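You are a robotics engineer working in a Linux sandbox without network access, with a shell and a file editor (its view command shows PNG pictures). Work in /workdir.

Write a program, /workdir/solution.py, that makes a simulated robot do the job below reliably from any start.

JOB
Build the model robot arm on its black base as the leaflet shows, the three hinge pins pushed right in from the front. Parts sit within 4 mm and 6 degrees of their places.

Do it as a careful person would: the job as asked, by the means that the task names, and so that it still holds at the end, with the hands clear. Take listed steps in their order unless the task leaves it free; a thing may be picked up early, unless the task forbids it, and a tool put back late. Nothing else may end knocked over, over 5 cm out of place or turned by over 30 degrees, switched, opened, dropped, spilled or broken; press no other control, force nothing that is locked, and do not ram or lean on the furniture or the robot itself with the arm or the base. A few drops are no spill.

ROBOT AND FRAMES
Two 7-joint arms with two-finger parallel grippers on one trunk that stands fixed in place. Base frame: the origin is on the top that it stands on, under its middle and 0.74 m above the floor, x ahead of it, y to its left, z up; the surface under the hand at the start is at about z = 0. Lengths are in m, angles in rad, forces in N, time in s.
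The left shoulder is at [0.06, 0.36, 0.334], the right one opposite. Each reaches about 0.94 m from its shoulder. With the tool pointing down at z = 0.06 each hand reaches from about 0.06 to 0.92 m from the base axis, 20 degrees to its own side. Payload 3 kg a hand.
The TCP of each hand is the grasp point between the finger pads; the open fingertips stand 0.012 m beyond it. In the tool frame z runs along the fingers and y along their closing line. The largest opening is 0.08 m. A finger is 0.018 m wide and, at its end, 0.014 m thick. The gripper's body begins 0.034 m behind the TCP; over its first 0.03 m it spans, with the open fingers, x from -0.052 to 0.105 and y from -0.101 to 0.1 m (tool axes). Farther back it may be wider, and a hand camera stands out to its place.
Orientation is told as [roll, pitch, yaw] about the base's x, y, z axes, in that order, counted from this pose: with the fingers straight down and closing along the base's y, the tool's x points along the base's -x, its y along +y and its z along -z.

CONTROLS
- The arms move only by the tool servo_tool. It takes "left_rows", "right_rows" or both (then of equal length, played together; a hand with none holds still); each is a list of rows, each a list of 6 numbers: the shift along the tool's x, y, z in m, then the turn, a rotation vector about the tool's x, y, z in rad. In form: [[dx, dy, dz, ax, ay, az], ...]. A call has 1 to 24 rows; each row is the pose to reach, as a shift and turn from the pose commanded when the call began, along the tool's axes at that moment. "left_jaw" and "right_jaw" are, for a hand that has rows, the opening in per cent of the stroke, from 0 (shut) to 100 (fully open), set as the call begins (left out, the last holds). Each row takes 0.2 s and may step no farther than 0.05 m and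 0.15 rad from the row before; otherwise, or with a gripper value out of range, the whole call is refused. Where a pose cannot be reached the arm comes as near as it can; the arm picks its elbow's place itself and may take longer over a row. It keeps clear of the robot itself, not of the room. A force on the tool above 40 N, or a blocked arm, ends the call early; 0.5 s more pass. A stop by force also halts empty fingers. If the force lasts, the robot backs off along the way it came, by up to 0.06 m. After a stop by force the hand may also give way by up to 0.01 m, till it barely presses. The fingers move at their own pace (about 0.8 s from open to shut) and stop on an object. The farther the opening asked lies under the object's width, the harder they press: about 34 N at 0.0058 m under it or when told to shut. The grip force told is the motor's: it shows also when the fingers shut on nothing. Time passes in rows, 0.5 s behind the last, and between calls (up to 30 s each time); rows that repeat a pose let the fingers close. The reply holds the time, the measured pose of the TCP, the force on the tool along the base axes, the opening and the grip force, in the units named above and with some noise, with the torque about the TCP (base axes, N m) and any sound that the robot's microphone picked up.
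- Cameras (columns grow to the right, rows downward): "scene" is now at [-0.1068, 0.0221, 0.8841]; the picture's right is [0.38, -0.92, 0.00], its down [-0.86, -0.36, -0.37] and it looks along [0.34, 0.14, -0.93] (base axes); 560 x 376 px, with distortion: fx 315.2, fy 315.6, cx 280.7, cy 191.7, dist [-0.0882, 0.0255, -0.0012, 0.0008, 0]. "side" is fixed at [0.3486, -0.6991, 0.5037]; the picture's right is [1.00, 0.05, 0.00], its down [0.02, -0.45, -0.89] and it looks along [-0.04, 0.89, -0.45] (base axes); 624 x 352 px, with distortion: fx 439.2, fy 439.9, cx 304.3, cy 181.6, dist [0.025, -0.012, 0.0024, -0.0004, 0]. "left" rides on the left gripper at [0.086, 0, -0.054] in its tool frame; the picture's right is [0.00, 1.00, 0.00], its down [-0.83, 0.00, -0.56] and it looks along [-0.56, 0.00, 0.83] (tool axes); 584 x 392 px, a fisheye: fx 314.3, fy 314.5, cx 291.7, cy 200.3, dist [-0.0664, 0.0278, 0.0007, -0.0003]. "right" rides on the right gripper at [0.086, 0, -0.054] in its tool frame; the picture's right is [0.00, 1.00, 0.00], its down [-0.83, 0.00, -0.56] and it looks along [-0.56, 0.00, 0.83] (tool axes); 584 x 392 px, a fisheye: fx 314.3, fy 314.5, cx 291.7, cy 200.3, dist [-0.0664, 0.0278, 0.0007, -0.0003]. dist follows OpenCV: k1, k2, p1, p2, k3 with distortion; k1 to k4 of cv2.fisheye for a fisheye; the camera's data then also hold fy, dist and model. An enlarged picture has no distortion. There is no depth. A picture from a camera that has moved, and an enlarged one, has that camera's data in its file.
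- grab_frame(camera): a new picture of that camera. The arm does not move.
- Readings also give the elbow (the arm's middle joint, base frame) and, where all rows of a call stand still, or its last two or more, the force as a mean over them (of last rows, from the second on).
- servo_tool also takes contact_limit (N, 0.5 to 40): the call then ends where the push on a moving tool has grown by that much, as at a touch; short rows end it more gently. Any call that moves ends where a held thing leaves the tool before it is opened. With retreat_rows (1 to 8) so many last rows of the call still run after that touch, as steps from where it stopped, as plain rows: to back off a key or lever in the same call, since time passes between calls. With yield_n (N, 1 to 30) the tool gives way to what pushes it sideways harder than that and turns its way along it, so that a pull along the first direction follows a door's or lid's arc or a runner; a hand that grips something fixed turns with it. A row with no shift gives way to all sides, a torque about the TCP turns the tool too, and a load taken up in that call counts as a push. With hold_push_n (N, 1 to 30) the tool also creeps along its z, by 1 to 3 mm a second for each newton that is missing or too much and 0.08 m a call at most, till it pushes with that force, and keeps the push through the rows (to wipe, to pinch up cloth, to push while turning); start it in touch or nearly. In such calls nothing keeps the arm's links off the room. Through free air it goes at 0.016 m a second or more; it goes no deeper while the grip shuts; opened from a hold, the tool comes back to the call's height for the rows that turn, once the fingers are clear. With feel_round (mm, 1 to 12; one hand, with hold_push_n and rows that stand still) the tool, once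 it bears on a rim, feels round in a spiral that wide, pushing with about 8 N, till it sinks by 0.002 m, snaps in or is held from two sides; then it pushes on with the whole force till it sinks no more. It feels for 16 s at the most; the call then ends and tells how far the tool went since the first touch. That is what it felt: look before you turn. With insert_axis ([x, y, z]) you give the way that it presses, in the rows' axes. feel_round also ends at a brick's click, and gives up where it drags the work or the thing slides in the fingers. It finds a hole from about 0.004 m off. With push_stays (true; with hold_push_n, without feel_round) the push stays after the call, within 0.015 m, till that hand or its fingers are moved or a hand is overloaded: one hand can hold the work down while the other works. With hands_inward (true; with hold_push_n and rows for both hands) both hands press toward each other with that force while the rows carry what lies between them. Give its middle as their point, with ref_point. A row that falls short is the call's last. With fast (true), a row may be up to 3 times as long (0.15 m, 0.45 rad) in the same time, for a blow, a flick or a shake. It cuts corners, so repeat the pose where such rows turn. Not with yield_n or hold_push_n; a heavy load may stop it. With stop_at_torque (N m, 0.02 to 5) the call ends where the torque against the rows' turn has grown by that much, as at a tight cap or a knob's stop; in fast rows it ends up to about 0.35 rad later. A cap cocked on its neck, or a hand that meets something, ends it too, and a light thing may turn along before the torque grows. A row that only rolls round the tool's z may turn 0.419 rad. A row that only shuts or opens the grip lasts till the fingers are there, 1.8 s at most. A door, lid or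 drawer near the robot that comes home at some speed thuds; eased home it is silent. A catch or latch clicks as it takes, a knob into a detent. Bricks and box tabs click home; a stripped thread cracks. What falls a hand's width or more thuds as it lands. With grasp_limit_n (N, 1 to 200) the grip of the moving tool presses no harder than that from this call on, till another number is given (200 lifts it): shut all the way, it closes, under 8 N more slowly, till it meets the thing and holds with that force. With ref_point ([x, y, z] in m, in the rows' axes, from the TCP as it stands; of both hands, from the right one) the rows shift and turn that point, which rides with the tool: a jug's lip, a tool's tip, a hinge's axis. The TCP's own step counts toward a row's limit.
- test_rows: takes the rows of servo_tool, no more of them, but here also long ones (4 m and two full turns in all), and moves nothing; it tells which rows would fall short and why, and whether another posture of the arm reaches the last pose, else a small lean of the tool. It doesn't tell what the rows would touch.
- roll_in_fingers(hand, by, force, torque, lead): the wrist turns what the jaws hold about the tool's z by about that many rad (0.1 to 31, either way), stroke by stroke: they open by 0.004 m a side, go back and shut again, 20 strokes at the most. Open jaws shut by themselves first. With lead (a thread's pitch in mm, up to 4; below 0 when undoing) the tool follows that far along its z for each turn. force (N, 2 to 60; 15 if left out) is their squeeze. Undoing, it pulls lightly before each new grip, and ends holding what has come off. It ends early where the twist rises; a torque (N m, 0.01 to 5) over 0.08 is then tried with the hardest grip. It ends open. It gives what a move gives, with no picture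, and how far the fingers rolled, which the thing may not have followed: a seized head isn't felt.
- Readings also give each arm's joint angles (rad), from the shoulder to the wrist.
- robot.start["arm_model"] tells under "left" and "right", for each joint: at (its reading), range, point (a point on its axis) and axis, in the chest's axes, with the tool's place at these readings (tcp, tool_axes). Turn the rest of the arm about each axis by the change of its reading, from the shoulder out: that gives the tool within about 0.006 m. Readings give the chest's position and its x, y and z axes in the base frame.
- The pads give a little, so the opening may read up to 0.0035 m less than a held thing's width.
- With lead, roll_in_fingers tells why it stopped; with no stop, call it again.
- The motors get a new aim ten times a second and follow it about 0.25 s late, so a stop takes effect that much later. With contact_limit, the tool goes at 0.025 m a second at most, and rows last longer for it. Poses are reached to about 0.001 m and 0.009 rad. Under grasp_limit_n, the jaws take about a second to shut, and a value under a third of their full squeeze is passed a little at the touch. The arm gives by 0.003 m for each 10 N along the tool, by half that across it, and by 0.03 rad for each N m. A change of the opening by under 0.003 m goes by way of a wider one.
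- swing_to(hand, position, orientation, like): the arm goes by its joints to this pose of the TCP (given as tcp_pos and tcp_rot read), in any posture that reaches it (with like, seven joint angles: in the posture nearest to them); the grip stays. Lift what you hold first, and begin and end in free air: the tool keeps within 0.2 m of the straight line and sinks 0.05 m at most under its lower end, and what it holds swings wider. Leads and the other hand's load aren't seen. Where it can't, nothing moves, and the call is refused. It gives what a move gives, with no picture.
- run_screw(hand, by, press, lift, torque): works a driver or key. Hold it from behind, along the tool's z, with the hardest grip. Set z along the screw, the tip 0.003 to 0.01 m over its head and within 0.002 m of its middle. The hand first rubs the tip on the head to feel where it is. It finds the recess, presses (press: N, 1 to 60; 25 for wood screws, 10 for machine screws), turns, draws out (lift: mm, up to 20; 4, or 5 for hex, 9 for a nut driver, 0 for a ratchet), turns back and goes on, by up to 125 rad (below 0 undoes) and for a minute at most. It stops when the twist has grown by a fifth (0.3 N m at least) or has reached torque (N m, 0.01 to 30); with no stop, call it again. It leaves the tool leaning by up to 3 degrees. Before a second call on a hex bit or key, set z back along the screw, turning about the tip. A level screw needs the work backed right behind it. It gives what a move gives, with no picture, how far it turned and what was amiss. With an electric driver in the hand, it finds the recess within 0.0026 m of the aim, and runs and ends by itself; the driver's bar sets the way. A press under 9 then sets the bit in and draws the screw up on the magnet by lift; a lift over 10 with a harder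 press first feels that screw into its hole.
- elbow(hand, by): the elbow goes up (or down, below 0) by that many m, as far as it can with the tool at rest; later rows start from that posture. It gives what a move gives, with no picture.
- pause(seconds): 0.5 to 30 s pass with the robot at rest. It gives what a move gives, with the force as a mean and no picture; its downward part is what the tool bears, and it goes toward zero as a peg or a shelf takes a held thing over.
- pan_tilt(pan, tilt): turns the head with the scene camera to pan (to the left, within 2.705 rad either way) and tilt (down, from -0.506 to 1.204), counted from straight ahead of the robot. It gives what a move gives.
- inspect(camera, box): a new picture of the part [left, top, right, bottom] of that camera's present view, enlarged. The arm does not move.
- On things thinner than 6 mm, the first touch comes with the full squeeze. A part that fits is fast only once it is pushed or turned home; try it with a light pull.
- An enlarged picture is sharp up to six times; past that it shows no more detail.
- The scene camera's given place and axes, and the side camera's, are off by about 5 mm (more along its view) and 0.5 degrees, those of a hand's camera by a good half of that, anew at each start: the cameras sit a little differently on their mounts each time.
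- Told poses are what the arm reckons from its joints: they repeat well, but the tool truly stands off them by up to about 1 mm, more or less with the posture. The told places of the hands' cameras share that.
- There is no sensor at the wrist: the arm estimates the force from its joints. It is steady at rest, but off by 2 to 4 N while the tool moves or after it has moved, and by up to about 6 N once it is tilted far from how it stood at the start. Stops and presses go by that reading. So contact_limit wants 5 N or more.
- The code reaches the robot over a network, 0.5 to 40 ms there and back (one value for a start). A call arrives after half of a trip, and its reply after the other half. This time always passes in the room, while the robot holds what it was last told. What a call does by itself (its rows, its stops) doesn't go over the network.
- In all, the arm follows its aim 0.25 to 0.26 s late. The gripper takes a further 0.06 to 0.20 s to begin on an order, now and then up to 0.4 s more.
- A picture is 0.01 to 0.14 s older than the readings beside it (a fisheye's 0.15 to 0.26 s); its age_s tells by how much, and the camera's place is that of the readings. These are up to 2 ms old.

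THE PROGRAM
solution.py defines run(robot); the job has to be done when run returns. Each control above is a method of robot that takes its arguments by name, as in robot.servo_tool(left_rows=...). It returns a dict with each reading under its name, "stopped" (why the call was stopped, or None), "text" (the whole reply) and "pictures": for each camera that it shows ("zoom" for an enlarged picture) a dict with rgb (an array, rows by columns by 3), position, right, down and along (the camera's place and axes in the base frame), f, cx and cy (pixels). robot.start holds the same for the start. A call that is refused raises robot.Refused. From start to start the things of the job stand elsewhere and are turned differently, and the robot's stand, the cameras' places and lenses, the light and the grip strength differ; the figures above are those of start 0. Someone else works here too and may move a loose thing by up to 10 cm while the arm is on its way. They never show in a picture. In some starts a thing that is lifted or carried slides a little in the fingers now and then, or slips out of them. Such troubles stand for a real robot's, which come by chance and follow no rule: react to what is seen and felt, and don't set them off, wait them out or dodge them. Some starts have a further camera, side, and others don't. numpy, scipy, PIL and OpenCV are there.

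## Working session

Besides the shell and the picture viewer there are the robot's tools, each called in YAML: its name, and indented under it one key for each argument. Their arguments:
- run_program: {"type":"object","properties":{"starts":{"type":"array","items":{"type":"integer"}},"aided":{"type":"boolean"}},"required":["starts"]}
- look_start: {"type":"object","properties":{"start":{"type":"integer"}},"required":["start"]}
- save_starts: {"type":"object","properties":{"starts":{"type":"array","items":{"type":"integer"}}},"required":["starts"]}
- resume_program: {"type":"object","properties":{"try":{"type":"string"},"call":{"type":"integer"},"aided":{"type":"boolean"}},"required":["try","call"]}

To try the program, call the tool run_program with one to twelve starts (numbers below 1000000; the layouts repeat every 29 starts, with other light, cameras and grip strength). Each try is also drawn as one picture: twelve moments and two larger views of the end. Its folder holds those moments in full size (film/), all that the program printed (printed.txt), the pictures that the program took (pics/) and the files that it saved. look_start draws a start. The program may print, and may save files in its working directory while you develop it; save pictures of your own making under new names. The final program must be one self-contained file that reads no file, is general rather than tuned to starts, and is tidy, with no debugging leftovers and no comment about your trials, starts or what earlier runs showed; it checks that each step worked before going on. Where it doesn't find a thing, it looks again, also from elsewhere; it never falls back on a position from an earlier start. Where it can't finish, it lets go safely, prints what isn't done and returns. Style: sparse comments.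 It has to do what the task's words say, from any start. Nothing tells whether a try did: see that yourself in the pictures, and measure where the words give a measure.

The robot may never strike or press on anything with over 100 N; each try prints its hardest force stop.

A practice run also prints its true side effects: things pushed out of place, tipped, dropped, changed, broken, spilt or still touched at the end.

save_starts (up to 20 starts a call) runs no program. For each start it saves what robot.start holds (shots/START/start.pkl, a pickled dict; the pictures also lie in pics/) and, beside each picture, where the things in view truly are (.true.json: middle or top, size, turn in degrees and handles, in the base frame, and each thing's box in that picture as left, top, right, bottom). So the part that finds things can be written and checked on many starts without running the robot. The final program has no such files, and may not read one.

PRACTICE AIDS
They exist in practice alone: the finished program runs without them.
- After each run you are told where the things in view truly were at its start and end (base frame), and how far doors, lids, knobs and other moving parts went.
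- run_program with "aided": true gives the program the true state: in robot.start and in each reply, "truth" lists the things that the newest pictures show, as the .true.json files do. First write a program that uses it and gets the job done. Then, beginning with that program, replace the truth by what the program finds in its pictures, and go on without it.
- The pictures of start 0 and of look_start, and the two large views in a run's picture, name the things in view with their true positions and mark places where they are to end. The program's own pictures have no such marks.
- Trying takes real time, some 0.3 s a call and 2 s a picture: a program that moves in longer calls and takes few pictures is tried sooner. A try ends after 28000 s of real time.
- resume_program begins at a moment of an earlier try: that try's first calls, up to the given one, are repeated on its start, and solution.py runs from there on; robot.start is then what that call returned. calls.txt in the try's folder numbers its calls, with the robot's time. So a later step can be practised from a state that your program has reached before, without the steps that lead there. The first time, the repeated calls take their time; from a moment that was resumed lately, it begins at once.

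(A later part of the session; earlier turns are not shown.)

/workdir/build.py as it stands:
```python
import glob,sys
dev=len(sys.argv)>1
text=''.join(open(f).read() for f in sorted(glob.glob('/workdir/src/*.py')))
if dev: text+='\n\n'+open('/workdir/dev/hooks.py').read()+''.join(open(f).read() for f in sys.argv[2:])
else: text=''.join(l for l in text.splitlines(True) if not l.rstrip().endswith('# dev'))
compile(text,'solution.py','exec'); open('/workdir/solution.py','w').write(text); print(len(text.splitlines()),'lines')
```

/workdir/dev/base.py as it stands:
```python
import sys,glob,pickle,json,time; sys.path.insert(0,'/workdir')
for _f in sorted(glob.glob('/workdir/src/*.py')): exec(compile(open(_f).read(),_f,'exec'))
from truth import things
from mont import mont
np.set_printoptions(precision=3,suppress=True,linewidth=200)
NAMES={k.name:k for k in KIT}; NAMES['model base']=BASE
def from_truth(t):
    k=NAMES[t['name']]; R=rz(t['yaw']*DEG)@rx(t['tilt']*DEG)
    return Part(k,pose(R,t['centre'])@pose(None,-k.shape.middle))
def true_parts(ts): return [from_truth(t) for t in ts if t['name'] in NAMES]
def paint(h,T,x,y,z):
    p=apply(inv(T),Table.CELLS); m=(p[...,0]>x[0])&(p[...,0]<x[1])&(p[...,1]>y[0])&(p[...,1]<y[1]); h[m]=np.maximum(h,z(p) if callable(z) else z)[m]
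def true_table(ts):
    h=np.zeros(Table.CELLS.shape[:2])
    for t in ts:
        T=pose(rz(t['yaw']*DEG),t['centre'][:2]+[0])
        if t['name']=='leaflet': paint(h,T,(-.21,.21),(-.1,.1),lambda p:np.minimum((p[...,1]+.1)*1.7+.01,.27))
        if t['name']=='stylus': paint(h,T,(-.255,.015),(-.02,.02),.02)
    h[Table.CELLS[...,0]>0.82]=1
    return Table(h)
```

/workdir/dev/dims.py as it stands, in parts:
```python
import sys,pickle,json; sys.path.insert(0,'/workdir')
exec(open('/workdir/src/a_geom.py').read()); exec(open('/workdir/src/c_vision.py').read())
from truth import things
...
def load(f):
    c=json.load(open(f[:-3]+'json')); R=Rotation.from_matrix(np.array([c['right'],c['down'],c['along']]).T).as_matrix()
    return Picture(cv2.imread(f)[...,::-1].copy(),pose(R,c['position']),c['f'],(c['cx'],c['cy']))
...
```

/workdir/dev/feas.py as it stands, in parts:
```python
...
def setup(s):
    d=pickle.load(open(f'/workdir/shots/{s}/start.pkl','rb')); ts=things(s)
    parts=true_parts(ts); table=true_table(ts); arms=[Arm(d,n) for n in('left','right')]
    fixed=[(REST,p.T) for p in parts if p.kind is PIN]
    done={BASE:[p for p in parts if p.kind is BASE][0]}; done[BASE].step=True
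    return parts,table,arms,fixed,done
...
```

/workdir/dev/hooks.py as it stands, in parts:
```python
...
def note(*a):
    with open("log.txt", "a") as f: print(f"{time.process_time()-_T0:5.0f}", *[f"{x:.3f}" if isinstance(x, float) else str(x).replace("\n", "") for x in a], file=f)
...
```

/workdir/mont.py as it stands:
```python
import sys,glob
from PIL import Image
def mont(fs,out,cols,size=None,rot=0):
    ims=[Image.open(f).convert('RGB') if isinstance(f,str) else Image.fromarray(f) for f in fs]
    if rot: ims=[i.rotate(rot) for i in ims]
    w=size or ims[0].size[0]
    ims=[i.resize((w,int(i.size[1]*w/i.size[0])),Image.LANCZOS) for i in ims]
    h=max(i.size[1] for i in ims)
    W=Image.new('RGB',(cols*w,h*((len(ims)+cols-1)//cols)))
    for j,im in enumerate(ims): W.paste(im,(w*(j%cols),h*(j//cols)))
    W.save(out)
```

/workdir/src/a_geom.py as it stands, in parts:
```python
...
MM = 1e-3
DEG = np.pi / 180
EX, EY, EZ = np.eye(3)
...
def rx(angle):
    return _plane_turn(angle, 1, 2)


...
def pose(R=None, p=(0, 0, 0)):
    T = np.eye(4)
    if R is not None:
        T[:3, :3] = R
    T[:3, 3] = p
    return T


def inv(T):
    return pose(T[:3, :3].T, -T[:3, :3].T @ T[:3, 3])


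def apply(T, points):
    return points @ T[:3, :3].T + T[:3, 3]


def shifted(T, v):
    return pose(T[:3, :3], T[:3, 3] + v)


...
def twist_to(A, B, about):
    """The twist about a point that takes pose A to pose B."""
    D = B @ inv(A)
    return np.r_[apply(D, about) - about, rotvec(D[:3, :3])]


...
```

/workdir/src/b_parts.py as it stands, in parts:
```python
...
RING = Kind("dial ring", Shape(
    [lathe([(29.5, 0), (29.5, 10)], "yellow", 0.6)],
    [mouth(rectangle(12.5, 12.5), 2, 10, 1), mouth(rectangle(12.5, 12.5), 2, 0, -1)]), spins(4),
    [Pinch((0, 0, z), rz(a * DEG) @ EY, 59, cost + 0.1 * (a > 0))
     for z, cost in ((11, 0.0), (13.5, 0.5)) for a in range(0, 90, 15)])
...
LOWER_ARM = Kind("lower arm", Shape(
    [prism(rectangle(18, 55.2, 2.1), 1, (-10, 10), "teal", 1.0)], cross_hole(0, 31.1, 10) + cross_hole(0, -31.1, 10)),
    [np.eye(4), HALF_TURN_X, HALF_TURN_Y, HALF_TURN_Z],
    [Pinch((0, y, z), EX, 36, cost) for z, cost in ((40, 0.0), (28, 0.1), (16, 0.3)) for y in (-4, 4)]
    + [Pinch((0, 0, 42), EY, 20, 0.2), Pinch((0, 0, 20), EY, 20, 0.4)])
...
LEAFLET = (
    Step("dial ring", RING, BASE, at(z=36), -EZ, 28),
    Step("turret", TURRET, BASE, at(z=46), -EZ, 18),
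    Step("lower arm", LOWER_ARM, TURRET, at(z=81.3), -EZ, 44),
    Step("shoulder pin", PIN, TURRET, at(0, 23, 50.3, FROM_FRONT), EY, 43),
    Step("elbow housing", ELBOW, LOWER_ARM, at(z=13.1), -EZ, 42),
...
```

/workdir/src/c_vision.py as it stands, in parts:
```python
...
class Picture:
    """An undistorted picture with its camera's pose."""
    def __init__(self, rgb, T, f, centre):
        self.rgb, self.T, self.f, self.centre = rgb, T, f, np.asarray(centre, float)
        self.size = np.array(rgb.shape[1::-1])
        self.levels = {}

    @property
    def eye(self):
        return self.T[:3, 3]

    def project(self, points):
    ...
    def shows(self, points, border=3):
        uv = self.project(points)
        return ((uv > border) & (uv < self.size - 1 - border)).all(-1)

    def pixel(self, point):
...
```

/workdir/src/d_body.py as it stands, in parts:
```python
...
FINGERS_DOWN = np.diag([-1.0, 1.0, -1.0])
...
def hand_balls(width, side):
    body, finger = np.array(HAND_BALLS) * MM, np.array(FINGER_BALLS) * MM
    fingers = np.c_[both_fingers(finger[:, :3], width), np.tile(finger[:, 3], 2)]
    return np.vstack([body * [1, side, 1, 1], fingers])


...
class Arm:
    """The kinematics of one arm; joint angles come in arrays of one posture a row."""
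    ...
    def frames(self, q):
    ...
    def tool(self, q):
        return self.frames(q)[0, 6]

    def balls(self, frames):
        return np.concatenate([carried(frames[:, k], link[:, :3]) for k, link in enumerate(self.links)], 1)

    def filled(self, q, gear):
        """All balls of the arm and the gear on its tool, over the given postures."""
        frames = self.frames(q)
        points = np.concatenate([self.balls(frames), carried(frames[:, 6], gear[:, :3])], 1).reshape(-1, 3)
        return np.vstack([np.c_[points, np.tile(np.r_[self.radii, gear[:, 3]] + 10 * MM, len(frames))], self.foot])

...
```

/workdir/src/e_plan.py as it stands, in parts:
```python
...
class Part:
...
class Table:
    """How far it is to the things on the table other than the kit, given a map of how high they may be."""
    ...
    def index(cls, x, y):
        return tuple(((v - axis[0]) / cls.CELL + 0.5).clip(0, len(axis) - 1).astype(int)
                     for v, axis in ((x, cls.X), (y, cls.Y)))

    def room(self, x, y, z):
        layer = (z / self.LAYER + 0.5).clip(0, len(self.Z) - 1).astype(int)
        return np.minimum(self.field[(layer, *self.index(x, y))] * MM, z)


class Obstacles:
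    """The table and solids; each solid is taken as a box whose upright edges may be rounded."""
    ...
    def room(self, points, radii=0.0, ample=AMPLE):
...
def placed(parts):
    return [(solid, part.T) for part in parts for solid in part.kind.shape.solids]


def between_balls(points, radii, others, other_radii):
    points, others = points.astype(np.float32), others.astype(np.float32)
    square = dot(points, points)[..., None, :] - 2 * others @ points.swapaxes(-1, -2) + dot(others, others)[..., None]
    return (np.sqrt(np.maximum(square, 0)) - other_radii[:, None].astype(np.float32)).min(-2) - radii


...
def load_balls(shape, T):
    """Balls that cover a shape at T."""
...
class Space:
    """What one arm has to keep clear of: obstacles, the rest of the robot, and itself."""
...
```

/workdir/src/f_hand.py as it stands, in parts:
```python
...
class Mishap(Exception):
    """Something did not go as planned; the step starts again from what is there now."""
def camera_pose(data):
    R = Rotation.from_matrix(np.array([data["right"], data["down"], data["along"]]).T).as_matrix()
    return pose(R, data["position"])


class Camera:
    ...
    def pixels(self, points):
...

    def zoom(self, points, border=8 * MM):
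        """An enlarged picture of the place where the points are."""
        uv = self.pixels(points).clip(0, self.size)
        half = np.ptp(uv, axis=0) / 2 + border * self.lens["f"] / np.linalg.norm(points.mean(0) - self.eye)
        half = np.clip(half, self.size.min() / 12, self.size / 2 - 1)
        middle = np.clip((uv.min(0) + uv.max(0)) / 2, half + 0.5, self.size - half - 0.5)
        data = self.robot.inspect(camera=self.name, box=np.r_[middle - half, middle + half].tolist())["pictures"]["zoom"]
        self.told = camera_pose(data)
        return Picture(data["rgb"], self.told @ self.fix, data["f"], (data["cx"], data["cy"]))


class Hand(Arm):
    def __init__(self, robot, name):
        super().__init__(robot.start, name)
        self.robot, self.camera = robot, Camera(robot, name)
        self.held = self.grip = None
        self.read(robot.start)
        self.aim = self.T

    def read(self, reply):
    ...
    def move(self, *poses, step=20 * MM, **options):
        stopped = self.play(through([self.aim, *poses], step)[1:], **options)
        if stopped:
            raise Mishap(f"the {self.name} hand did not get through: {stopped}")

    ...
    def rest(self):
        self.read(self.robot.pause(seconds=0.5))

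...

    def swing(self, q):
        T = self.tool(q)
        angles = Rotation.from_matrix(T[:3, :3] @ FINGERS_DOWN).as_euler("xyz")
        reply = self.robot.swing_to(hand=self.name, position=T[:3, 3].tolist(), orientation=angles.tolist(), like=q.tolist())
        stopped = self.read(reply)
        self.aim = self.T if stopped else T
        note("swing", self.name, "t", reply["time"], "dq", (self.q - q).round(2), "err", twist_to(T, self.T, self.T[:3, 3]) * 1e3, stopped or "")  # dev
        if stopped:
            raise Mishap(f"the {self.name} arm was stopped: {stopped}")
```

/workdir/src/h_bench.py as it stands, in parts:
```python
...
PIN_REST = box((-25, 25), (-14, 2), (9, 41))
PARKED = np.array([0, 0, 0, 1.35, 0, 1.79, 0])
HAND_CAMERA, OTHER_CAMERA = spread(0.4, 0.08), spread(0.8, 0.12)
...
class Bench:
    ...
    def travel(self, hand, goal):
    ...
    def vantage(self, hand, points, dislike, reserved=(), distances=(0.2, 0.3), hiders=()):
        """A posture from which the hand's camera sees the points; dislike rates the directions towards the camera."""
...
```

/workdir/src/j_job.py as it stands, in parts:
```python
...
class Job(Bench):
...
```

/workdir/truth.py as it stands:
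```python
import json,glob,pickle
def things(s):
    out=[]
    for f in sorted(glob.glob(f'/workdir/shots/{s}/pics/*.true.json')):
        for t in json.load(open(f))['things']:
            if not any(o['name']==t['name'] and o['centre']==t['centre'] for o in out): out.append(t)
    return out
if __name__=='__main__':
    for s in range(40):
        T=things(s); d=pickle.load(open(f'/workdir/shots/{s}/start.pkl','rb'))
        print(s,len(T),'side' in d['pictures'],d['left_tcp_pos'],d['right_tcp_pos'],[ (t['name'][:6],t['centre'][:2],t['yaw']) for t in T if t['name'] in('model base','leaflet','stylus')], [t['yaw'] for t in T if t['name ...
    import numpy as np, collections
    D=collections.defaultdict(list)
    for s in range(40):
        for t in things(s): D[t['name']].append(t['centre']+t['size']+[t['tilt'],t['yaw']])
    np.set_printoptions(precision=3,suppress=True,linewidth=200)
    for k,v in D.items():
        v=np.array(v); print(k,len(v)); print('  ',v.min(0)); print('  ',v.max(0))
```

resume_program:
  try: "016_start19"
  call: 95

```text
start 19: the program ran to its end; ended at 225 s after 55 calls; force stops 0; side effects: arm lower is still touched; picture: runs/019_start19/film.png
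truly, at the start (base frame, m): model base middle [0.319, 0.13, 0.032], turned -80.0 degrees; dial ring middle [0.175, -0.002, 0.005], turned -8.0 degrees; turret middle [0.107, 0.127, 0.035], turned 31.0 degrees; lower arm middle [0.243, 0.281, 0.01], turned -128.0 degrees; elbow housing middle [0.442, 0.108, 0.045], turned -80.0 degrees; forearm middle [0.183, -0.121, 0.016], turned 55.0 degrees; wrist housing middle [0.275, -0.011, 0.018], turned -155.0 degrees; hinge pin middle [0.336, -0.105, 0.014], turned -95.0 degrees; hinge pin middle [0.332, -0.156, 0.014], turned -95.0 degrees; hinge pin middle [0.328, -0.205, 0.014], turned -95.0 degrees; axis motor middle [0.471, -0.107, 0.02], turned 118.0 degrees; axis motor middle [0.173, -0.23, 0.02], turned -70.0 degrees; axis motor middle [0.472, -0.167, 0.02], turned 109.0 degrees; tool flange middle [0.259, -0.213, 0.018], turned -120.0 degrees; stylus middle [0.415, -0.268, 0.046], turned -87.0 degrees; leaflet middle [0.637, 0.072, 0.133], turned -82.0 degrees
truly, at the end (base frame, m): model base middle [0.319, 0.13, 0.032], turned -80.0 degrees; dial ring middle [0.321, 0.124, 0.041], turned -80.0 degrees; turret middle [0.32, 0.125, 0.081], turned -80.0 degrees; lower arm middle [0.393, 0.152, 0.203], turned 137.0 degrees; elbow housing middle [0.442, 0.108, 0.045], turned -80.0 degrees; forearm middle [0.183, -0.121, 0.016], turned 55.0 degrees; wrist housing middle [0.275, -0.011, 0.018], turned -155.0 degrees; hinge pin middle [0.336, -0.105, 0.014], turned -95.0 degrees; hinge pin middle [0.332, -0.156, 0.014], turned -95.0 degrees; hinge pin middle [0.328, -0.205, 0.014], turned -95.0 degrees; axis motor middle [0.471, -0.107, 0.02], turned 118.0 degrees; axis motor middle [0.173, -0.23, 0.02],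 turned -70.0 degrees; axis motor middle [0.472, -0.167, 0.02], turned 109.0 degrees; tool flange middle [0.259, -0.213, 0.018], turned -120.0 degrees; stylus middle [0.415, -0.268, 0.046], turned -87.0 degrees; parts rack middle [0.408, -0.146, 0.018], turned -87.0 degrees
1 False False 0.0
1 False False 0.0
0.98 False False 0.0
0.96 False False 0.0
0.94 129.6 132.7 0.05
0.92 135.9 139.0 0.05
0.9 142.1 145.1 0.05
0.85 148.1 151.0 0.05
0.8 153.8 156.6 0.05
0.7 159.2 161.8 0.05
0.6 164.0 166.3 0.05
0.5 168.3 170.4 0.05
0.4 172.2 173.9 0.05
0.3 175.4 176.9 0.05
0.2 178.1 179.3 0.05
0.1 180.3 181.3 0.05
1.05 False False 0.05
1.1 False False 0.05
joint 0 -0.15 False False 0.05
joint 0 0.15 False False 0.05
joint 1 -0.15 184.8 188.1 0.05
joint 1 0.15 False False 0.05
joint 2 0.15 191.4 194.8 0.05
joint 3 -0.15 198.1 201.4 0.05
joint 3 0.15 False False 0.05
joint 4 -0.15 204.8 208.1 0.05
joint 4 0.15 False False 0.05
joint 5 -0.15 211.5 214.8 0.05
joint 5 0.15 False False 0.05
joint 6 -0.15 False False 0.05
joint 6 0.15 218.0 221.1 0.05
back False
```

```bash
cd /workdir; export OMP_NUM_THREADS=1 OPENBLAS_NUM_THREADS=1; cat > /tmp/a.py <<'E'
import sys; sys.argv=['x']; __name__='m'
exec(open('/workdir/dev/feas.py').read())
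parts,table,arms,fixed,done=setup(19)
for st in LEAFLET[:2]:
    p=[p for p in parts if p.kind is st.kind][0]; p.T=done[st.host].T@st.place; done[st.kind]=p
parts=[p for p in parts if p.kind is not LOWER_ARM]
L,R=arms
q0=np.array([-1.325, 1.028, 1.524, 2.815, -1.063, 1.438, 0.66]); q1=np.array([-1.176, 1.011, 1.649, 2.389, -0.461, 1.293, -1.288]); qr=np.array([-0.175, 0.379, 0.442, 2.325, 1.018, 1.501, -0.531])
G=np.array([[0.0, -1.0, 0.0, 0.0], [-0.5, -0.0, 0.866, -0.007], [-0.866, -0.0, -0.5, 0.0298], [0.0, 0.0, 0.0, 1.0]])
gear=np.vstack([hand_balls(.036,L.side),load_balls(LOWER_ARM.shape,inv(G))])
ob=Obstacles(table,placed(parts)+fixed); oth=R.filled(qr,hand_balls(.058,R.side))
for f in np.linspace(0,1.1,23):
    q=q0+f*(q1-q0); F=L.frames(q); T=F[0,6]; b=L.balls(F)[0]; g=apply(T,gear[:,:3]); nh=len(hand_balls(.036,1))
    P=np.vstack([b,g]); r=np.r_[L.radii,gear[:,3]]
    o=between_balls(P,r,oth[:,:3],oth[:,3]-.01)
    print(f'{f:.2f}',T[:3,3],'lean %.0f'%(np.arccos(-T[2,2])/DEG),'arm',(ob.room(b[10:],L.radii[10:],.2).min()*1e3).round(),'hand',(ob.room(g[:nh],gear[:nh,3],.2).min()*1e3).round(),'load',(ob.room(g[nh:],gear[nh:,3],.2).min()*1e3).round(),'other',(o.min()*1e3).round(),o.argmin(),'self',(Space(L,ob,oth).room(q,gear,True).min()*1e3).round())
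E
python /tmp/a.py
```

```text
0.00 [0.266 0.263 0.098] lean 30 arm 75.0 hand 41.0 load 76.0 other 207.0 30 self 26.0
0.05 [0.272 0.258 0.102] lean 30 arm 77.0 hand 44.0 load 78.0 other 207.0 30 self 34.0
0.10 [0.278 0.252 0.106] lean 30 arm 79.0 hand 39.0 load 76.0 other 207.0 31 self 40.0
0.15 [0.284 0.247 0.111] lean 29 arm 82.0 hand 36.0 load 71.0 other 206.0 31 self 40.0
0.20 [0.29  0.241 0.116] lean 29 arm 86.0 hand 34.0 load 64.0 other 206.0 31 self 40.0
0.25 [0.297 0.235 0.121] lean 29 arm 90.0 hand 34.0 load 57.0 other 206.0 31 self 40.0
0.30 [0.303 0.229 0.127] lean 30 arm 95.0 hand 36.0 load 51.0 other 207.0 32 self 40.0
0.35 [0.309 0.223 0.132] lean 30 arm 101.0 hand 41.0 load 46.0 other 204.0 33 self 40.0
0.40 [0.316 0.217 0.138] lean 30 arm 107.0 hand 47.0 load 42.0 other 197.0 48 self 40.0
0.45 [0.322 0.211 0.145] lean 30 arm 114.0 hand 54.0 load 37.0 other 190.0 48 self 40.0
0.50 [0.328 0.204 0.151] lean 30 arm 122.0 hand 49.0 load 35.0 other 183.0 48 self 40.0
0.55 [0.335 0.198 0.158] lean 30 arm 129.0 hand 45.0 load 36.0 other 177.0 48 self 40.0
0.60 [0.341 0.191 0.165] lean 31 arm 137.0 hand 44.0 load 40.0 other 172.0 48 self 40.0
0.65 [0.348 0.185 0.172] lean 31 arm 146.0 hand 46.0 load 44.0 other 167.0 48 self 40.0
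0.70 [0.354 0.178 0.18 ] lean 32 arm 151.0 hand 51.0 load 48.0 other 164.0 48 self 40.0
0.75 [0.361 0.172 0.188] lean 32 arm 151.0 hand 59.0 load 51.0 other 161.0 48 self 40.0
0.80 [0.367 0.166 0.196] lean 33 arm 147.0 hand 68.0 load 54.0 other 160.0 48 self 40.0
0.85 [0.374 0.159 0.204] lean 34 arm 144.0 hand 78.0 load 56.0 other 159.0 48 self 40.0
0.90 [0.38  0.153 0.213] lean 34 arm 142.0 hand 88.0 load 59.0 other 149.0 41 self 40.0
0.95 [0.387 0.146 0.222] lean 35 arm 143.0 hand 99.0 load 62.0 other 139.0 34 self 40.0
1.00 [0.393 0.14  0.231] lean 36 arm 142.0 hand 108.0 load 67.0 other 128.0 34 self 40.0
1.05 [0.4   0.134 0.241] lean 37 arm 140.0 hand 99.0 load 75.0 other 119.0 34 self 40.0
1.10 [0.406 0.127 0.251] lean 38 arm 141.0 hand 98.0 load 85.0 other 111.0 34 self 40.0
```

```bash
cd /workdir; grep -h -i "swing.*[a-z] *$" runs/01[0-5]*/log.txt | cut -c1-300 | tail -5; echo; grep -H -i "above 40\|40 N\|refused" runs/01[0-5]*/log.txt | cut -c1-400 | tail; tail -3 runs/015_start18/log.txt | cut -c1-400
```

```text
  123 swing right t 169.200 dq [ 0.48 -0.06  0.08  0.11  0.33 -0.15 -0.23] err [-367.17  259.36   90.88  247.82  -73.47  752.04] stopped (right hand): the force on the tool passed its limit at 40 N (the readings are from after the stop); the commanded pose is now the measured one
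   12 swing left t 355.800 dq [ 0.06 -0.05 -0.27 -0.02  0.01  0.34  0.24] err [ -74.83   66.91  -58.12  157.91  382.77 -290.97] stopped (left hand): the force on the tool passed its limit at 40 N (the readings are from after the stop); the commanded pose is now the measured one

runs/013_start11/log.txt:  123 swing right t 169.200 dq [ 0.48 -0.06  0.08  0.11  0.33 -0.15 -0.23] err [-367.17  259.36   90.88  247.82  -73.47  752.04] stopped (right hand): the force on the tool passed its limit at 40 N (the readings are from after the stop); the commanded pose is now the measured one
runs/013_start11/log.txt:  123 the right arm was stopped: stopped (right hand): the force on the tool passed its limit at 40 N (the readings are from after the stop); the commanded pose is now the measured one
runs/013_start11/log.txt:  173 refused it found no way there; nothing moved
runs/013_start11/log.txt:  173 refused it found no way there; nothing moved
runs/013_start11/log.txt:  173 refused it found no way there; nothing moved
runs/014_start11/log.txt:   14 refused it found no way there; nothing moved
runs/014_start11/log.txt:   14 refused it found no way there; nothing moved
runs/014_start11/log.txt:   15 refused it found no way there; nothing moved
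runs/015_start18/log.txt:   12 swing left t 355.800 dq [ 0.06 -0.05 -0.27 -0.02  0.01  0.34  0.24] err [ -74.83   66.91  -58.12  157.91  382.77 -290.97] stopped (left hand): the force on the tool passed its limit at 40 N (the readings are from after the stop); the commanded pose is now the measured one
   11 swing right t 352.500 dq [-0. -0. -0.  0. -0. -0.  0.] err [-0.09 -0.16 -0.06 -2.51 -5.34 -1.17] 
   11 play left 1 {'left_jaw': 43.75000000000001} err [ 0.28 -0.41  0.1   0.07  1.14 -1.6 ] F [ 1.67 -2.46  2.28] w 0.035  
   12 swing left t 355.800 dq [ 0.06 -0.05 -0.27 -0.02  0.01  0.34  0.24] err [ -74.83   66.91  -58.12  157.91  382.77 -290.97] stopped (left hand): the force on the tool passed its limit at 40 N (the readings are from after the stop); the commanded pose is now the measured one
```

```bash
cd /workdir; python - <<'E'
p='src/f_hand.py'; s=open(p).read()
old=s[s.index("    def swing(self, q):"):]
new='''    def swing(self, q, halvings=3):
        T = self.tool(q)
        angles = Rotation.from_matrix(T[:3, :3] @ FINGERS_DOWN).as_euler("xyz")
        try:
            reply = self.robot.swing_to(hand=self.name, position=T[:3, 3].tolist(), orientation=angles.tolist(),
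                                        like=q.tolist())
        except self.robot.Refused:
            note("halved", halvings, self.name, self.q.round(3).tolist(), q.round(3).tolist())  # dev
            if not halvings:
                raise
            for via in ((self.q + q) / 2, q):
                self.swing(via, halvings - 1)
            return
        stopped = self.read(reply)
        self.aim = self.T if stopped else T
        note("swing", self.name, "t", reply["time"], "dq", (self.q - q).round(2), "err", twist_to(T, self.T, self.T[:3, 3]) * 1e3, stopped or "")  # dev
        if stopped:
            raise Mishap(f"the {self.name} arm was stopped: {stopped}")
'''
open(p,'w').write(s.replace(old,new))
E
python build.py dev
```

```text
1589 lines
```

run_program:
  starts: [19]
  aided: true

```text
start 19: the program crashed; ended at 91 s after 69 calls; force stops 0; side effects: none; picture: runs/020_start19/film.png
truly, at the start (base frame, m): model base middle [0.319, 0.13, 0.032], turned -80.0 degrees; dial ring middle [0.175, -0.002, 0.005], turned -8.0 degrees; turret middle [0.107, 0.127, 0.035], turned 31.0 degrees; lower arm middle [0.243, 0.281, 0.01], turned -128.0 degrees; elbow housing middle [0.442, 0.108, 0.045], turned -80.0 degrees; forearm middle [0.183, -0.121, 0.016], turned 55.0 degrees; wrist housing middle [0.275, -0.011, 0.018], turned -155.0 degrees; hinge pin middle [0.336, -0.105, 0.014], turned -95.0 degrees; hinge pin middle [0.332, -0.156, 0.014], turned -95.0 degrees; hinge pin middle [0.328, -0.205, 0.014], turned -95.0 degrees; axis motor middle [0.471, -0.107, 0.02], turned 118.0 degrees; axis motor middle [0.173, -0.23, 0.02], turned -70.0 degrees; axis motor middle [0.472, -0.167, 0.02], turned 109.0 degrees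; tool flange middle [0.259, -0.213, 0.018], turned -120.0 degrees; stylus middle [0.415, -0.268, 0.046], turned -87.0 degrees; leaflet middle [0.637, 0.072, 0.133], turned -82.0 degrees
truly, at the end (base frame, m): model base middle [0.319, 0.13, 0.032], turned -80.0 degrees; dial ring middle [0.32, 0.124, 0.041], turned -80.0 degrees; turret middle [0.086, 0.183, 0.035], turned 35.0 degrees; lower arm middle [0.243, 0.281, 0.01], turned -128.0 degrees; elbow housing middle [0.442, 0.108, 0.045], turned -80.0 degrees; forearm middle [0.183, -0.121, 0.016], turned 55.0 degrees; wrist housing middle [0.275, -0.011, 0.018], turned -155.0 degrees; hinge pin middle [0.336, -0.105, 0.014], turned -95.0 degrees; hinge pin middle [0.332, -0.156, 0.014], turned -95.0 degrees; hinge pin middle [0.328, -0.205, 0.014], turned -95.0 degrees; axis motor middle [0.471, -0.107, 0.02], turned 118.0 degrees; axis motor middle [0.173, -0.23, 0.02], turned -70.0 degrees; axis motor middle [0.472, -0.167, 0.02], turned 109.0 degrees; tool flange middle [0.259, -0.213, 0.018], turned -120.0 degrees; stylus middle [0.415, -0.268, 0.046], turned -87.0 degrees; leaflet middle [0.637, 0.072, 0.133], turned -82.0 degrees
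Traceback (most recent call last):
  File "solution.py", line 1553, in run
    job.mount(step)
    ~~~~~~~~~^^^^^^
  File "solution.py", line 1544, in mount
    self.pick(part, transfer)
    ~~~~~~~~~^^^^^^^^^^^^^^^^
  File "solution.py", line 1451, in pick
    hand.move(T, step=4 * MM, contact_limit=12)
    ~~~~~~~~~^^^^^^^^^^^^^^^^^^^^^^^^^^^^^^^^^^
  File "solution.py", line 1234, in move
    raise Mishap(f"the {self.name} hand did not get through: {stopped}")
<run_path>.Mishap: the right hand did not get through: stopped in row 8 (right hand): the force on the tool changed by as much as was asked; the commanded pose now lies on the row's line, as far along as the tool got
```

```bash
cd /workdir; export OMP_NUM_THREADS=1 OPENBLAS_NUM_THREADS=1; cat > /tmp/a.py <<'E'
exec(open('/workdir/dev/base.py').read())
P=[];
for s in range(29):
    d=pickle.load(open(f'/workdir/shots/{s}/start.pkl','rb')); lf=[t for t in things(s) if t['name']=='leaflet']
    print(s,d['left_tcp_pos'],d['right_tcp_pos'],np.round(d['left_tcp_rot'],1),np.round(d['right_tcp_rot'],1),[(t['centre'][:2],t['yaw']) for t in lf])
L,R=[Arm(d,n) for n in('left','right')]
for q1 in (0,0.5,-0.5):
  for a in (L,R):
    q=PARKED+[q1,0,0,0,0,0,0]; T=a.tool(q); b=a.filled(q,hand_balls(.08,a.side)); print(q1,a.name,T[:3,3],T[:3,2],(b[:,0]+b[:,3]).max())
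print(L.low,L.high)
import collections
print(collections.Counter(t['name'] for s in range(40) for t in things(s)))
E
python /tmp/a.py
```

```text
0 [0.4572, 0.4404, 0.2606] [0.5685, -0.0226, 0.2853] [-0.  0.  0.] [ 0.  0. -0.] [([0.621, 0.072], -82.0)]
1 [0.5799, -0.0292, 0.2729] [0.4327, -0.5148, 0.2678] [0. 0. 0.] [0. 0. 0.] [([0.605, -0.114], -101.0)]
2 [0.6074, 0.3059, 0.3498] [0.6439, -0.2413, 0.352] [0. 0. 0.] [0. 0. 0.] [([0.622, 0.109], -83.0)]
3 [0.5473, 0.162, 0.3355] [0.481, -0.2861, 0.2982] [0. 0. 0.] [0. 0. 0.] [([0.586, 0.083], -88.0)]
4 [0.4988, 0.3327, 0.2452] [0.5958, -0.2244, 0.331] [0. 0. 0.] [ 0. -0.  0.] [([0.62, 0.062], -92.0)]
5 [0.5593, 0.3733, 0.2783] [0.5554, -0.0712, 0.3035] [ 0. -0.  0.] [ 0.  0. -0.] [([0.563, 0.289], -93.0)]
6 [0.551, 0.3282, 0.3256] [0.5887, -0.0847, 0.3005] [-0. -0.  0.] [0. 0. 0.] [([0.628, 0.215], -84.0)]
7 [0.5474, 0.2256, 0.3544] [0.5117, -0.2533, 0.2661] [-0.  0.  0.] [ 0. -0.  0.] []
8 [0.5133, 0.4343, 0.2716] [0.5571, -0.0555, 0.3257] [0. 0. 0.] [ 0.  0. -0.] [([0.631, 0.176], -87.0)]
9 [0.6025, 0.2402, 0.3276] [0.6944, -0.3599, 0.2409] [ 0.  0. -0.] [0. 0. 0.] [([0.596, 0.151], -100.0)]
10 [0.5551, 0.0759, 0.2584] [0.5232, -0.4458, 0.3442] [0. 0. 0.] [0. 0. 0.] [([0.585, 0.073], -89.0)]
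11 [0.4689, 0.2777, 0.3409] [0.5805, -0.2446, 0.3303] [0. 0. 0.] [0. 0. 0.] [([0.647, 0.14], -87.0)]
12 [0.6144, 0.29, 0.2934] [0.5635, -0.2389, 0.263] [0. 0. 0.] [0. 0. 0.] [([0.641, 0.119], -93.0)]
13 [0.5536, 0.0837, 0.3297] [0.519, -0.4411, 0.3515] [0. 0. 0.] [0. 0. 0.] [([0.566, 0.032], -93.0)]
14 [0.5438, 0.3712, 0.2638] [0.6106, -0.0722, 0.2648] [0. 0. 0.] [0. 0. 0.] [([0.57, 0.239], -92.0)]
15 [0.4605, 0.4589, 0.246] [0.688, -0.0437, 0.3015] [0. 0. 0.] [ 0. -0.  0.] [([0.638, 0.182], -96.0)]
16 [0.4711, 0.4255, 0.3341] [0.579, -0.0981, 0.2459] [0. 0. 0.] [0. 0. 0.] [([0.607, 0.108], -83.0)]
17 [0.4414, 0.474, 0.3537] [0.6142, 0.0219, 0.3351] [ 0.  0. -0.] [0. 0. 0.] [([0.569, 0.43], -86.0)]
18 [0.4949, 0.4401, 0.3509] [0.509, -0.1057, 0.2537] [ 0. -0.  0.] [ 0. -0.  0.] []
19 [0.5431, 0.3456, 0.2758] [0.6364, -0.254, 0.3468] [0. 0. 0.] [0. 0. 0.] [([0.637, 0.072], -82.0)]
20 [0.5559, 0.0678, 0.3065] [0.5636, -0.3096, 0.2504] [0. 0. 0.] [ 0.  0. -0.] [([0.639, 0.137], -85.0)]
21 [0.4641, 0.2249, 0.314] [0.5239, -0.2154, 0.2631] [ 0. -0.  0.] [0. 0. 0.] []
22 [0.6013, 0.1326, 0.3085] [0.5277, -0.4509, 0.3189] [0. 0. 0.] [0. 0. 0.] [([0.621, -0.06], -87.0)]
23 [0.5642, 0.1297, 0.3356] [0.4713, -0.3243, 0.3308] [ 0. -0.  0.] [0. 0. 0.] [([0.582, -0.032], -90.0)]
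24 [0.5145, 0.2611, 0.2687] [0.6946, -0.3599, 0.2683] [ 0. -0.  0.] [0. 0. 0.] [([0.642, 0.022], -83.0)]
25 [0.466, 0.2541, 0.311] [0.593, -0.2005, 0.3468] [0. 0. 0.] [ 0. -0.  0.] [([0.601, 0.04], -79.0)]
26 [0.5868, 0.3341, 0.26] [0.6055, -0.1887, 0.3286] [ 0.  0. -0.] [0. 0. 0.] [([0.634, 0.121], -88.0)]
27 [0.4441, 0.3401, 0.3199] [0.6171, -0.0412, 0.3333] [0. 0. 0.] [0. 0. 0.] [([0.632, 0.095], -87.0)]
28 [0.5228, 0.2198, 0.2631] [0.4983, -0.2455, 0.3089] [0. 0. 0.] [0. 0. 0.] [([0.622, 0.193], -102.0)]
0 left [0.587 0.36  0.608] [ 0.002  0.    -1.   ] 0.6633373072849889
0 right [ 0.587 -0.36   0.608] [ 0.002  0.    -1.   ] 0.6633373072849889
0.5 left [0.523 0.107 0.608] [ 0.001 -0.001 -1.   ] 0.60423719430794
0.5 right [ 0.523 -0.107  0.608] [ 0.001  0.001 -1.   ] 0.60423719430794
-0.5 left [0.523 0.613 0.608] [ 0.001  0.001 -1.   ] 0.60423719430794
-0.5 right [ 0.523 -0.613  0.608] [ 0.001 -0.001 -1.   ] 0.60423719430794
[-2.862 -1.728 -2.862  0.105 -2.862 -0.576 -3.648] [2.862 1.728 2.862 3.037 2.862 3.124 2.077]
Counter({'hinge pin': 120, 'axis motor': 120, 'model base': 40, 'dial ring': 40, 'turret': 40, 'lower arm': 40, 'elbow housing': 40, 'forearm': 40, 'wrist housing': 40, 'tool flange': 40, 'stylus': 40, 'leaflet': 36, 'parts rack': 4})
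```

```bash
cd /workdir; export OMP_NUM_THREADS=1 OPENBLAS_NUM_THREADS=1; python - <<'E'
p='src/f_hand.py'; s=open(p).read()
old=s[s.index("    def zoom(self, points"):s.index("class Hand(Arm)")]
new='''    def enlarged(self, middle, half):
        half = np.clip(half, self.size.min() / 12, self.size / 2 - 1)
        middle = np.clip(middle, half + 0.5, self.size - half - 0.5)
        reply = self.robot.inspect(camera=self.name, box=np.r_[middle - half, middle + half].tolist())
        data = reply["pictures"]["zoom"]
        self.told = camera_pose(data)
        return Picture(data["rgb"], self.told @ self.fix, data["f"], (data["cx"], data["cy"]))

    def zoom(self, points, border=8 * MM):
        """An enlarged picture of the place where the points are."""
        uv = self.pixels(points).clip(0, self.size)
        border *= self.lens["f"] / np.linalg.norm(points.mean(0) - self.eye)
        return self.enlarged((uv.min(0) + uv.max(0)) / 2, np.ptp(uv, axis=0) / 2 + border)

    def overview(self, low, high, pixel=0.8 * MM):
        """Enlarged pictures of the table from low to high, joined as if the camera looked straight down."""
        self.told = camera_pose(self.robot.grab_frame(camera=self.name)["pictures"][self.name])
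        width, height = ((np.array(high) - low) / pixel).astype(int)
        whole = Picture(np.zeros((height, width, 3), np.uint8), pose(rx(np.pi), self.eye), self.eye[2] / pixel,
                        (self.eye[:2] - (low[0], high[1])) * (1, -1) / pixel)
        whole.blind = np.ones((height, width), bool)
        ground = self.pixels(whole.ground(np.mgrid[:width:25, :height:25].reshape(2, -1).T))
        tiles = (4, 4) if self.name == "scene" else (3, 2)
        half = self.size / tiles / 2
        for index in np.ndindex(*tiles):
            middle = (2 * np.array(index) + 1) * half
            if (abs(ground - middle) < half).all(1).any():
                tile = self.enlarged(middle, 1.06 * half)
                warp = tile.matrix @ np.linalg.inv(whole.matrix)
                rgba = cv2.warpPerspective(np.dstack([tile.rgb, np.full_like(tile.rgb[..., 0], 255)]), warp, (width, height),
                                           flags=cv2.INTER_LINEAR | cv2.WARP_INVERSE_MAP)
                fresh = whole.blind & (rgba[..., 3] == 255)
                whole.rgb[fresh], whole.blind[fresh] = rgba[fresh, :3], False
        return whole


'''
open(p,'w').write(s.replace(old,new))
p='src/c_vision.py'; s=open(p).read()
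s=s.replace('''        self.levels = {}

    @property
    def eye(self):
        return self.T[:3, 3]
''','''        self.levels, self.blind = {}, None

    @property
    def eye(self):
        return self.T[:3, 3]

    @property
    def matrix(self):
        return np.array([[self.f, 0, self.centre[0]], [0, self.f, self.centre[1]], [0, 0, 1]]) @ self.T[:3, :3].T
''')
s=s.replace('''        return ((uv > border) & (uv < self.size - 1 - border)).all(-1)
''','''        inside = ((uv > border) & (uv < self.size - 1 - border)).all(-1)
        if self.blind is not None:
            inside[inside] = ~self.blind[tuple(uv[inside].astype(int).T[::-1])]
        return inside
''')
open(p,'w').write(s)
p='src/h_bench.py'; s=open(p).read()
s=s.replace("PARKED = np.array([0, 0, 0, 1.35, 0, 1.79, 0])","PARKED = np.array([0, -0.3, 0, 1.8, 0, 1.64, 0])")
open(p,'w').write(s)
E
cat > dev/x_survey.py <<'E'
def run(robot):
    job = Job(robot); job.parts=[Part(RING,pose(None,(2,2,0)))]
    x, y = Table.CELLS[..., 0], Table.CELLS[..., 1]
    job.table = Table(np.where(x > 0.4, 0.27, 0.1))
    for hand in job.hands:
        hand.move(shifted(hand.aim, 0.15 * EZ), step=40 * MM)
    for hand in job.hands:
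        job.travel(hand, PARKED)
    robot.pan_tilt(pan=0.2, tilt=1.17)
    out = []
    def save(name, pic):
        out.append(dict(name=name, rgb=cv2.imencode(".png", pic.rgb)[1], blind=np.packbits(pic.blind), T=pic.T, f=pic.f, centre=pic.centre, q=[h.q for h in job.hands]))
        note(name, pic.eye)
    job.hands[0].rest()
    save("scene", job.scene.overview((-0.08, -0.7), (0.8, 0.92)))
    job.table = Table(np.where(x > 0.64, 1, np.where(y > 0.45, 0.45, np.where(x > 0.4, 0.27, 0.1))))
    for hand, (px, py) in zip(job.hands, ((0.26, 0.6), (0.22, -0.05))):
        points = np.array([[px, py, 0.0]])
        cost, q = job.vantage(hand, points, lambda ways: np.where(ways[:, 2] > 0.9, 8 * (1 - ways[:, 2]), np.inf), distances=(0.6,) if py > 0.4 else (0.45,))
        note(cost)
        if q is not None:
            job.travel(hand, q); hand.rest()
            save(hand.name, hand.camera.overview((max(px - 0.4, -0.08), py - 0.4), (px + 0.4, py + 0.4)))
    pickle.dump(dict(start={k: v for k, v in robot.start.items() if k != "pictures"}, pics=out), open("survey.pkl", "wb"))
E
python build.py dev dev/x_survey.py; cat > /tmp/a.py <<'E'
exec(open('/workdir/dev/base.py').read())
d=pickle.load(open(f'/workdir/shots/0/start.pkl','rb'))
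L,R=[Arm(d,n) for n in('left','right')]
for a in (L,R):
    q=PARKED; T=a.tool(q); b=a.filled(q,hand_balls(.08,a.side)); print(a.name,T[:3,3],T[:3,2],(b[:,0]+b[:,3]).max())
E
python /tmp/a.py
```

```text
1645 lines
left [0.511 0.36  0.563] [ 0.002  0.    -1.   ] 0.5868607203309782
right [ 0.511 -0.36   0.563] [ 0.002  0.    -1.   ] 0.5868607203309782
```

run_program:
  starts: [10,22]
  aided: true

```text
start 10: the program ran to its end; ended at 9 s after 21 calls; force stops 0; side effects: none; picture: runs/021_start10/film.png
truly, at the start (base frame, m): model base middle [0.332, 0.032, 0.032], turned 177.0 degrees; dial ring middle [0.164, 0.211, 0.005], turned -39.0 degrees; turret middle [0.416, 0.305, 0.035], turned 89.0 degrees; lower arm middle [0.379, 0.191, 0.01], turned -96.0 degrees; elbow housing middle [0.335, 0.312, 0.045], turned -84.0 degrees; forearm middle [0.11, -0.068, 0.016], turned -60.0 degrees; wrist housing middle [0.213, -0.278, 0.018], turned -157.0 degrees; hinge pin middle [0.338, -0.181, 0.014], turned -103.0 degrees; hinge pin middle [0.327, -0.231, 0.014], turned -103.0 degrees; hinge pin middle [0.316, -0.278, 0.014], turned -103.0 degrees; axis motor middle [0.298, 0.132, 0.02], turned 76.0 degrees; axis motor middle [0.347, -0.395, 0.02], turned -91.0 degrees; axis motor middle [0.474, -0.171, 0.014], turned -78.0 degrees; tool flange middle [0.211, -0.361, 0.018], turned -104.0 degrees; stylus middle [0.444, -0.354, 0.046], turned -81.0 degrees; leaflet middle [0.585, 0.073, 0.133], turned -89.0 degrees
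truly, at the end (base frame, m): model base middle [0.332, 0.032, 0.032], turned 177.0 degrees; dial ring middle [0.164, 0.211, 0.005], turned -39.0 degrees; turret middle [0.416, 0.305, 0.035], turned 89.0 degrees; lower arm middle [0.379, 0.191, 0.01], turned -96.0 degrees; elbow housing middle [0.335, 0.312, 0.045], turned -84.0 degrees; forearm middle [0.11, -0.068, 0.016], turned -60.0 degrees; wrist housing middle [0.213, -0.278, 0.018], turned -157.0 degrees; hinge pin middle [0.338, -0.181, 0.014], turned -103.0 degrees; hinge pin middle [0.327, -0.231, 0.014], turned -103.0 degrees; hinge pin middle [0.316, -0.278, 0.014], turned -103.0 degrees; axis motor middle [0.298, 0.132, 0.02], turned 76.0 degrees; axis motor middle [0.347, -0.395, 0.02], turned -91.0 degrees; axis motor middle [0.474, -0.171, 0.014], turned -78.0 degrees; tool flange middle [0.211, -0.361, 0.018], turned -104.0 degrees; stylus middle [0.444, -0.354, 0.046], turned -81.0 degrees

start 22: the program ran to its end; ended at 9 s after 21 calls; force stops 0; side effects: none; picture: runs/021_start22/film.png
truly, at the start (base frame, m): model base middle [0.304, -0.029, 0.032], turned -80.0 degrees; dial ring middle [0.35, 0.186, 0.005], turned -55.0 degrees; turret middle [0.173, 0.073, 0.035], turned 148.0 degrees; lower arm middle [0.444, 0.149, 0.01], turned -102.0 degrees; elbow housing middle [0.462, 0.23, 0.02], turned -81.0 degrees; forearm middle [0.13, -0.051, 0.016], turned -4.0 degrees; wrist housing middle [0.303, -0.38, 0.018], turned -107.0 degrees; hinge pin middle [0.298, -0.206, 0.014], turned -120.0 degrees; hinge pin middle [0.272, -0.25, 0.014], turned -120.0 degrees; hinge pin middle [0.248, -0.293, 0.014], turned -120.0 degrees; axis motor middle [0.475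, -0.204, 0.02], turned -40.0 degrees; axis motor middle [0.529, -0.36, 0.02], turned 12.0 degrees; axis motor middle [0.397, 0.045, 0.02], turned -104.0 degrees; tool flange middle [0.149, -0.163, 0.018], turned 118.0 degrees; stylus middle [0.417, -0.428, 0.046], turned -90.0 degrees; leaflet middle [0.621, -0.06, 0.133], turned -87.0 degrees
truly, at the end (base frame, m): model base middle [0.304, -0.029, 0.032], turned -80.0 degrees; dial ring middle [0.35, 0.186, 0.005], turned -55.0 degrees; turret middle [0.173, 0.073, 0.035], turned 148.0 degrees; lower arm middle [0.444, 0.149, 0.01], turned -102.0 degrees; elbow housing middle [0.462, 0.23, 0.02], turned -81.0 degrees; forearm middle [0.13, -0.051, 0.016], turned -4.0 degrees; wrist housing middle [0.303, -0.38, 0.018], turned -107.0 degrees; hinge pin middle [0.298, -0.206, 0.014], turned -120.0 degrees; hinge pin middle [0.272, -0.25, 0.014], turned -120.0 degrees; hinge pin middle [0.248, -0.293, 0.014], turned -120.0 degrees; axis motor middle [0.475, -0.204, 0.02], turned -40.0 degrees; axis motor middle [0.529, -0.36, 0.02], turned 12.0 degrees; axis motor middle [0.397, 0.045, 0.02], turned -104.0 degrees; tool flange middle [0.149, -0.163, 0.018], turned 118.0 degrees; stylus middle [0.417, -0.428, 0.046], turned -90.0 degrees
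```

```bash
cd /workdir; export OMP_NUM_THREADS=1 OPENBLAS_NUM_THREADS=1; cat runs/021_start10/log.txt | cut -c1-150; cat > dev/sv.py <<'E'
exec(open('/workdir/dev/base.py').read())
def survey(s):
    d=pickle.load(open(sorted(glob.glob(f'/workdir/runs/*_start{s}/survey.pkl'))[-1],'rb')); out=[]
    for p in d['pics']:
        rgb=cv2.imdecode(p['rgb'],1); P=Picture(rgb,p['T'],p['f'],p['centre']); P.blind=np.unpackbits(p['blind'])[:rgb.shape[0]*rgb.shape[1]].reshape(rgb.shape[:2])>0
        P.name,P.q=p['name'],p['q']; out.append(P)
    return d['start'],out
E
cat > /tmp/a.py <<'E'
exec(open('/workdir/dev/sv.py').read())
st,ps=survey(10); print([(p.name,p.rgb.shape) for p in ps])
cv2.imwrite('/tmp/a.png',np.rot90(ps[0].rgb)[...,::-1])
if len(ps)>1: cv2.imwrite('/tmp/b.png',np.hstack([np.rot90(p.rgb[:990,:900]) for p in ps[1:]])[...,::-1])
E
python /tmp/a.py
```

```text
    0 play left 4 {} err [-0.6  0.4  0.5  0.  -2.   0. ] F [-1.  -0.6 -0.5] w 0.080  
    0 play right 4 {} err [-0.9 -0.   0.2  0.  -2.   0. ] F [ 0.8 -0.7 -0.8] w 0.080  
    0 swing left t 4.600 dq [ 0. -0. -0.  0.  0. -0.  0.] err [-0.36  0.5   0.53 -4.   -2.41  1.99] 
    0 swing right t 5.600 dq [-0. -0.  0.  0. -0.  0.  0.] err [-0.36  0.8   0.73 -2.   -0.41  2.  ] 
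    1 scene [-0.1   0.01  0.89]
    1 inf
    1 inf
[('scene', (2025, 1100, 3))]
```

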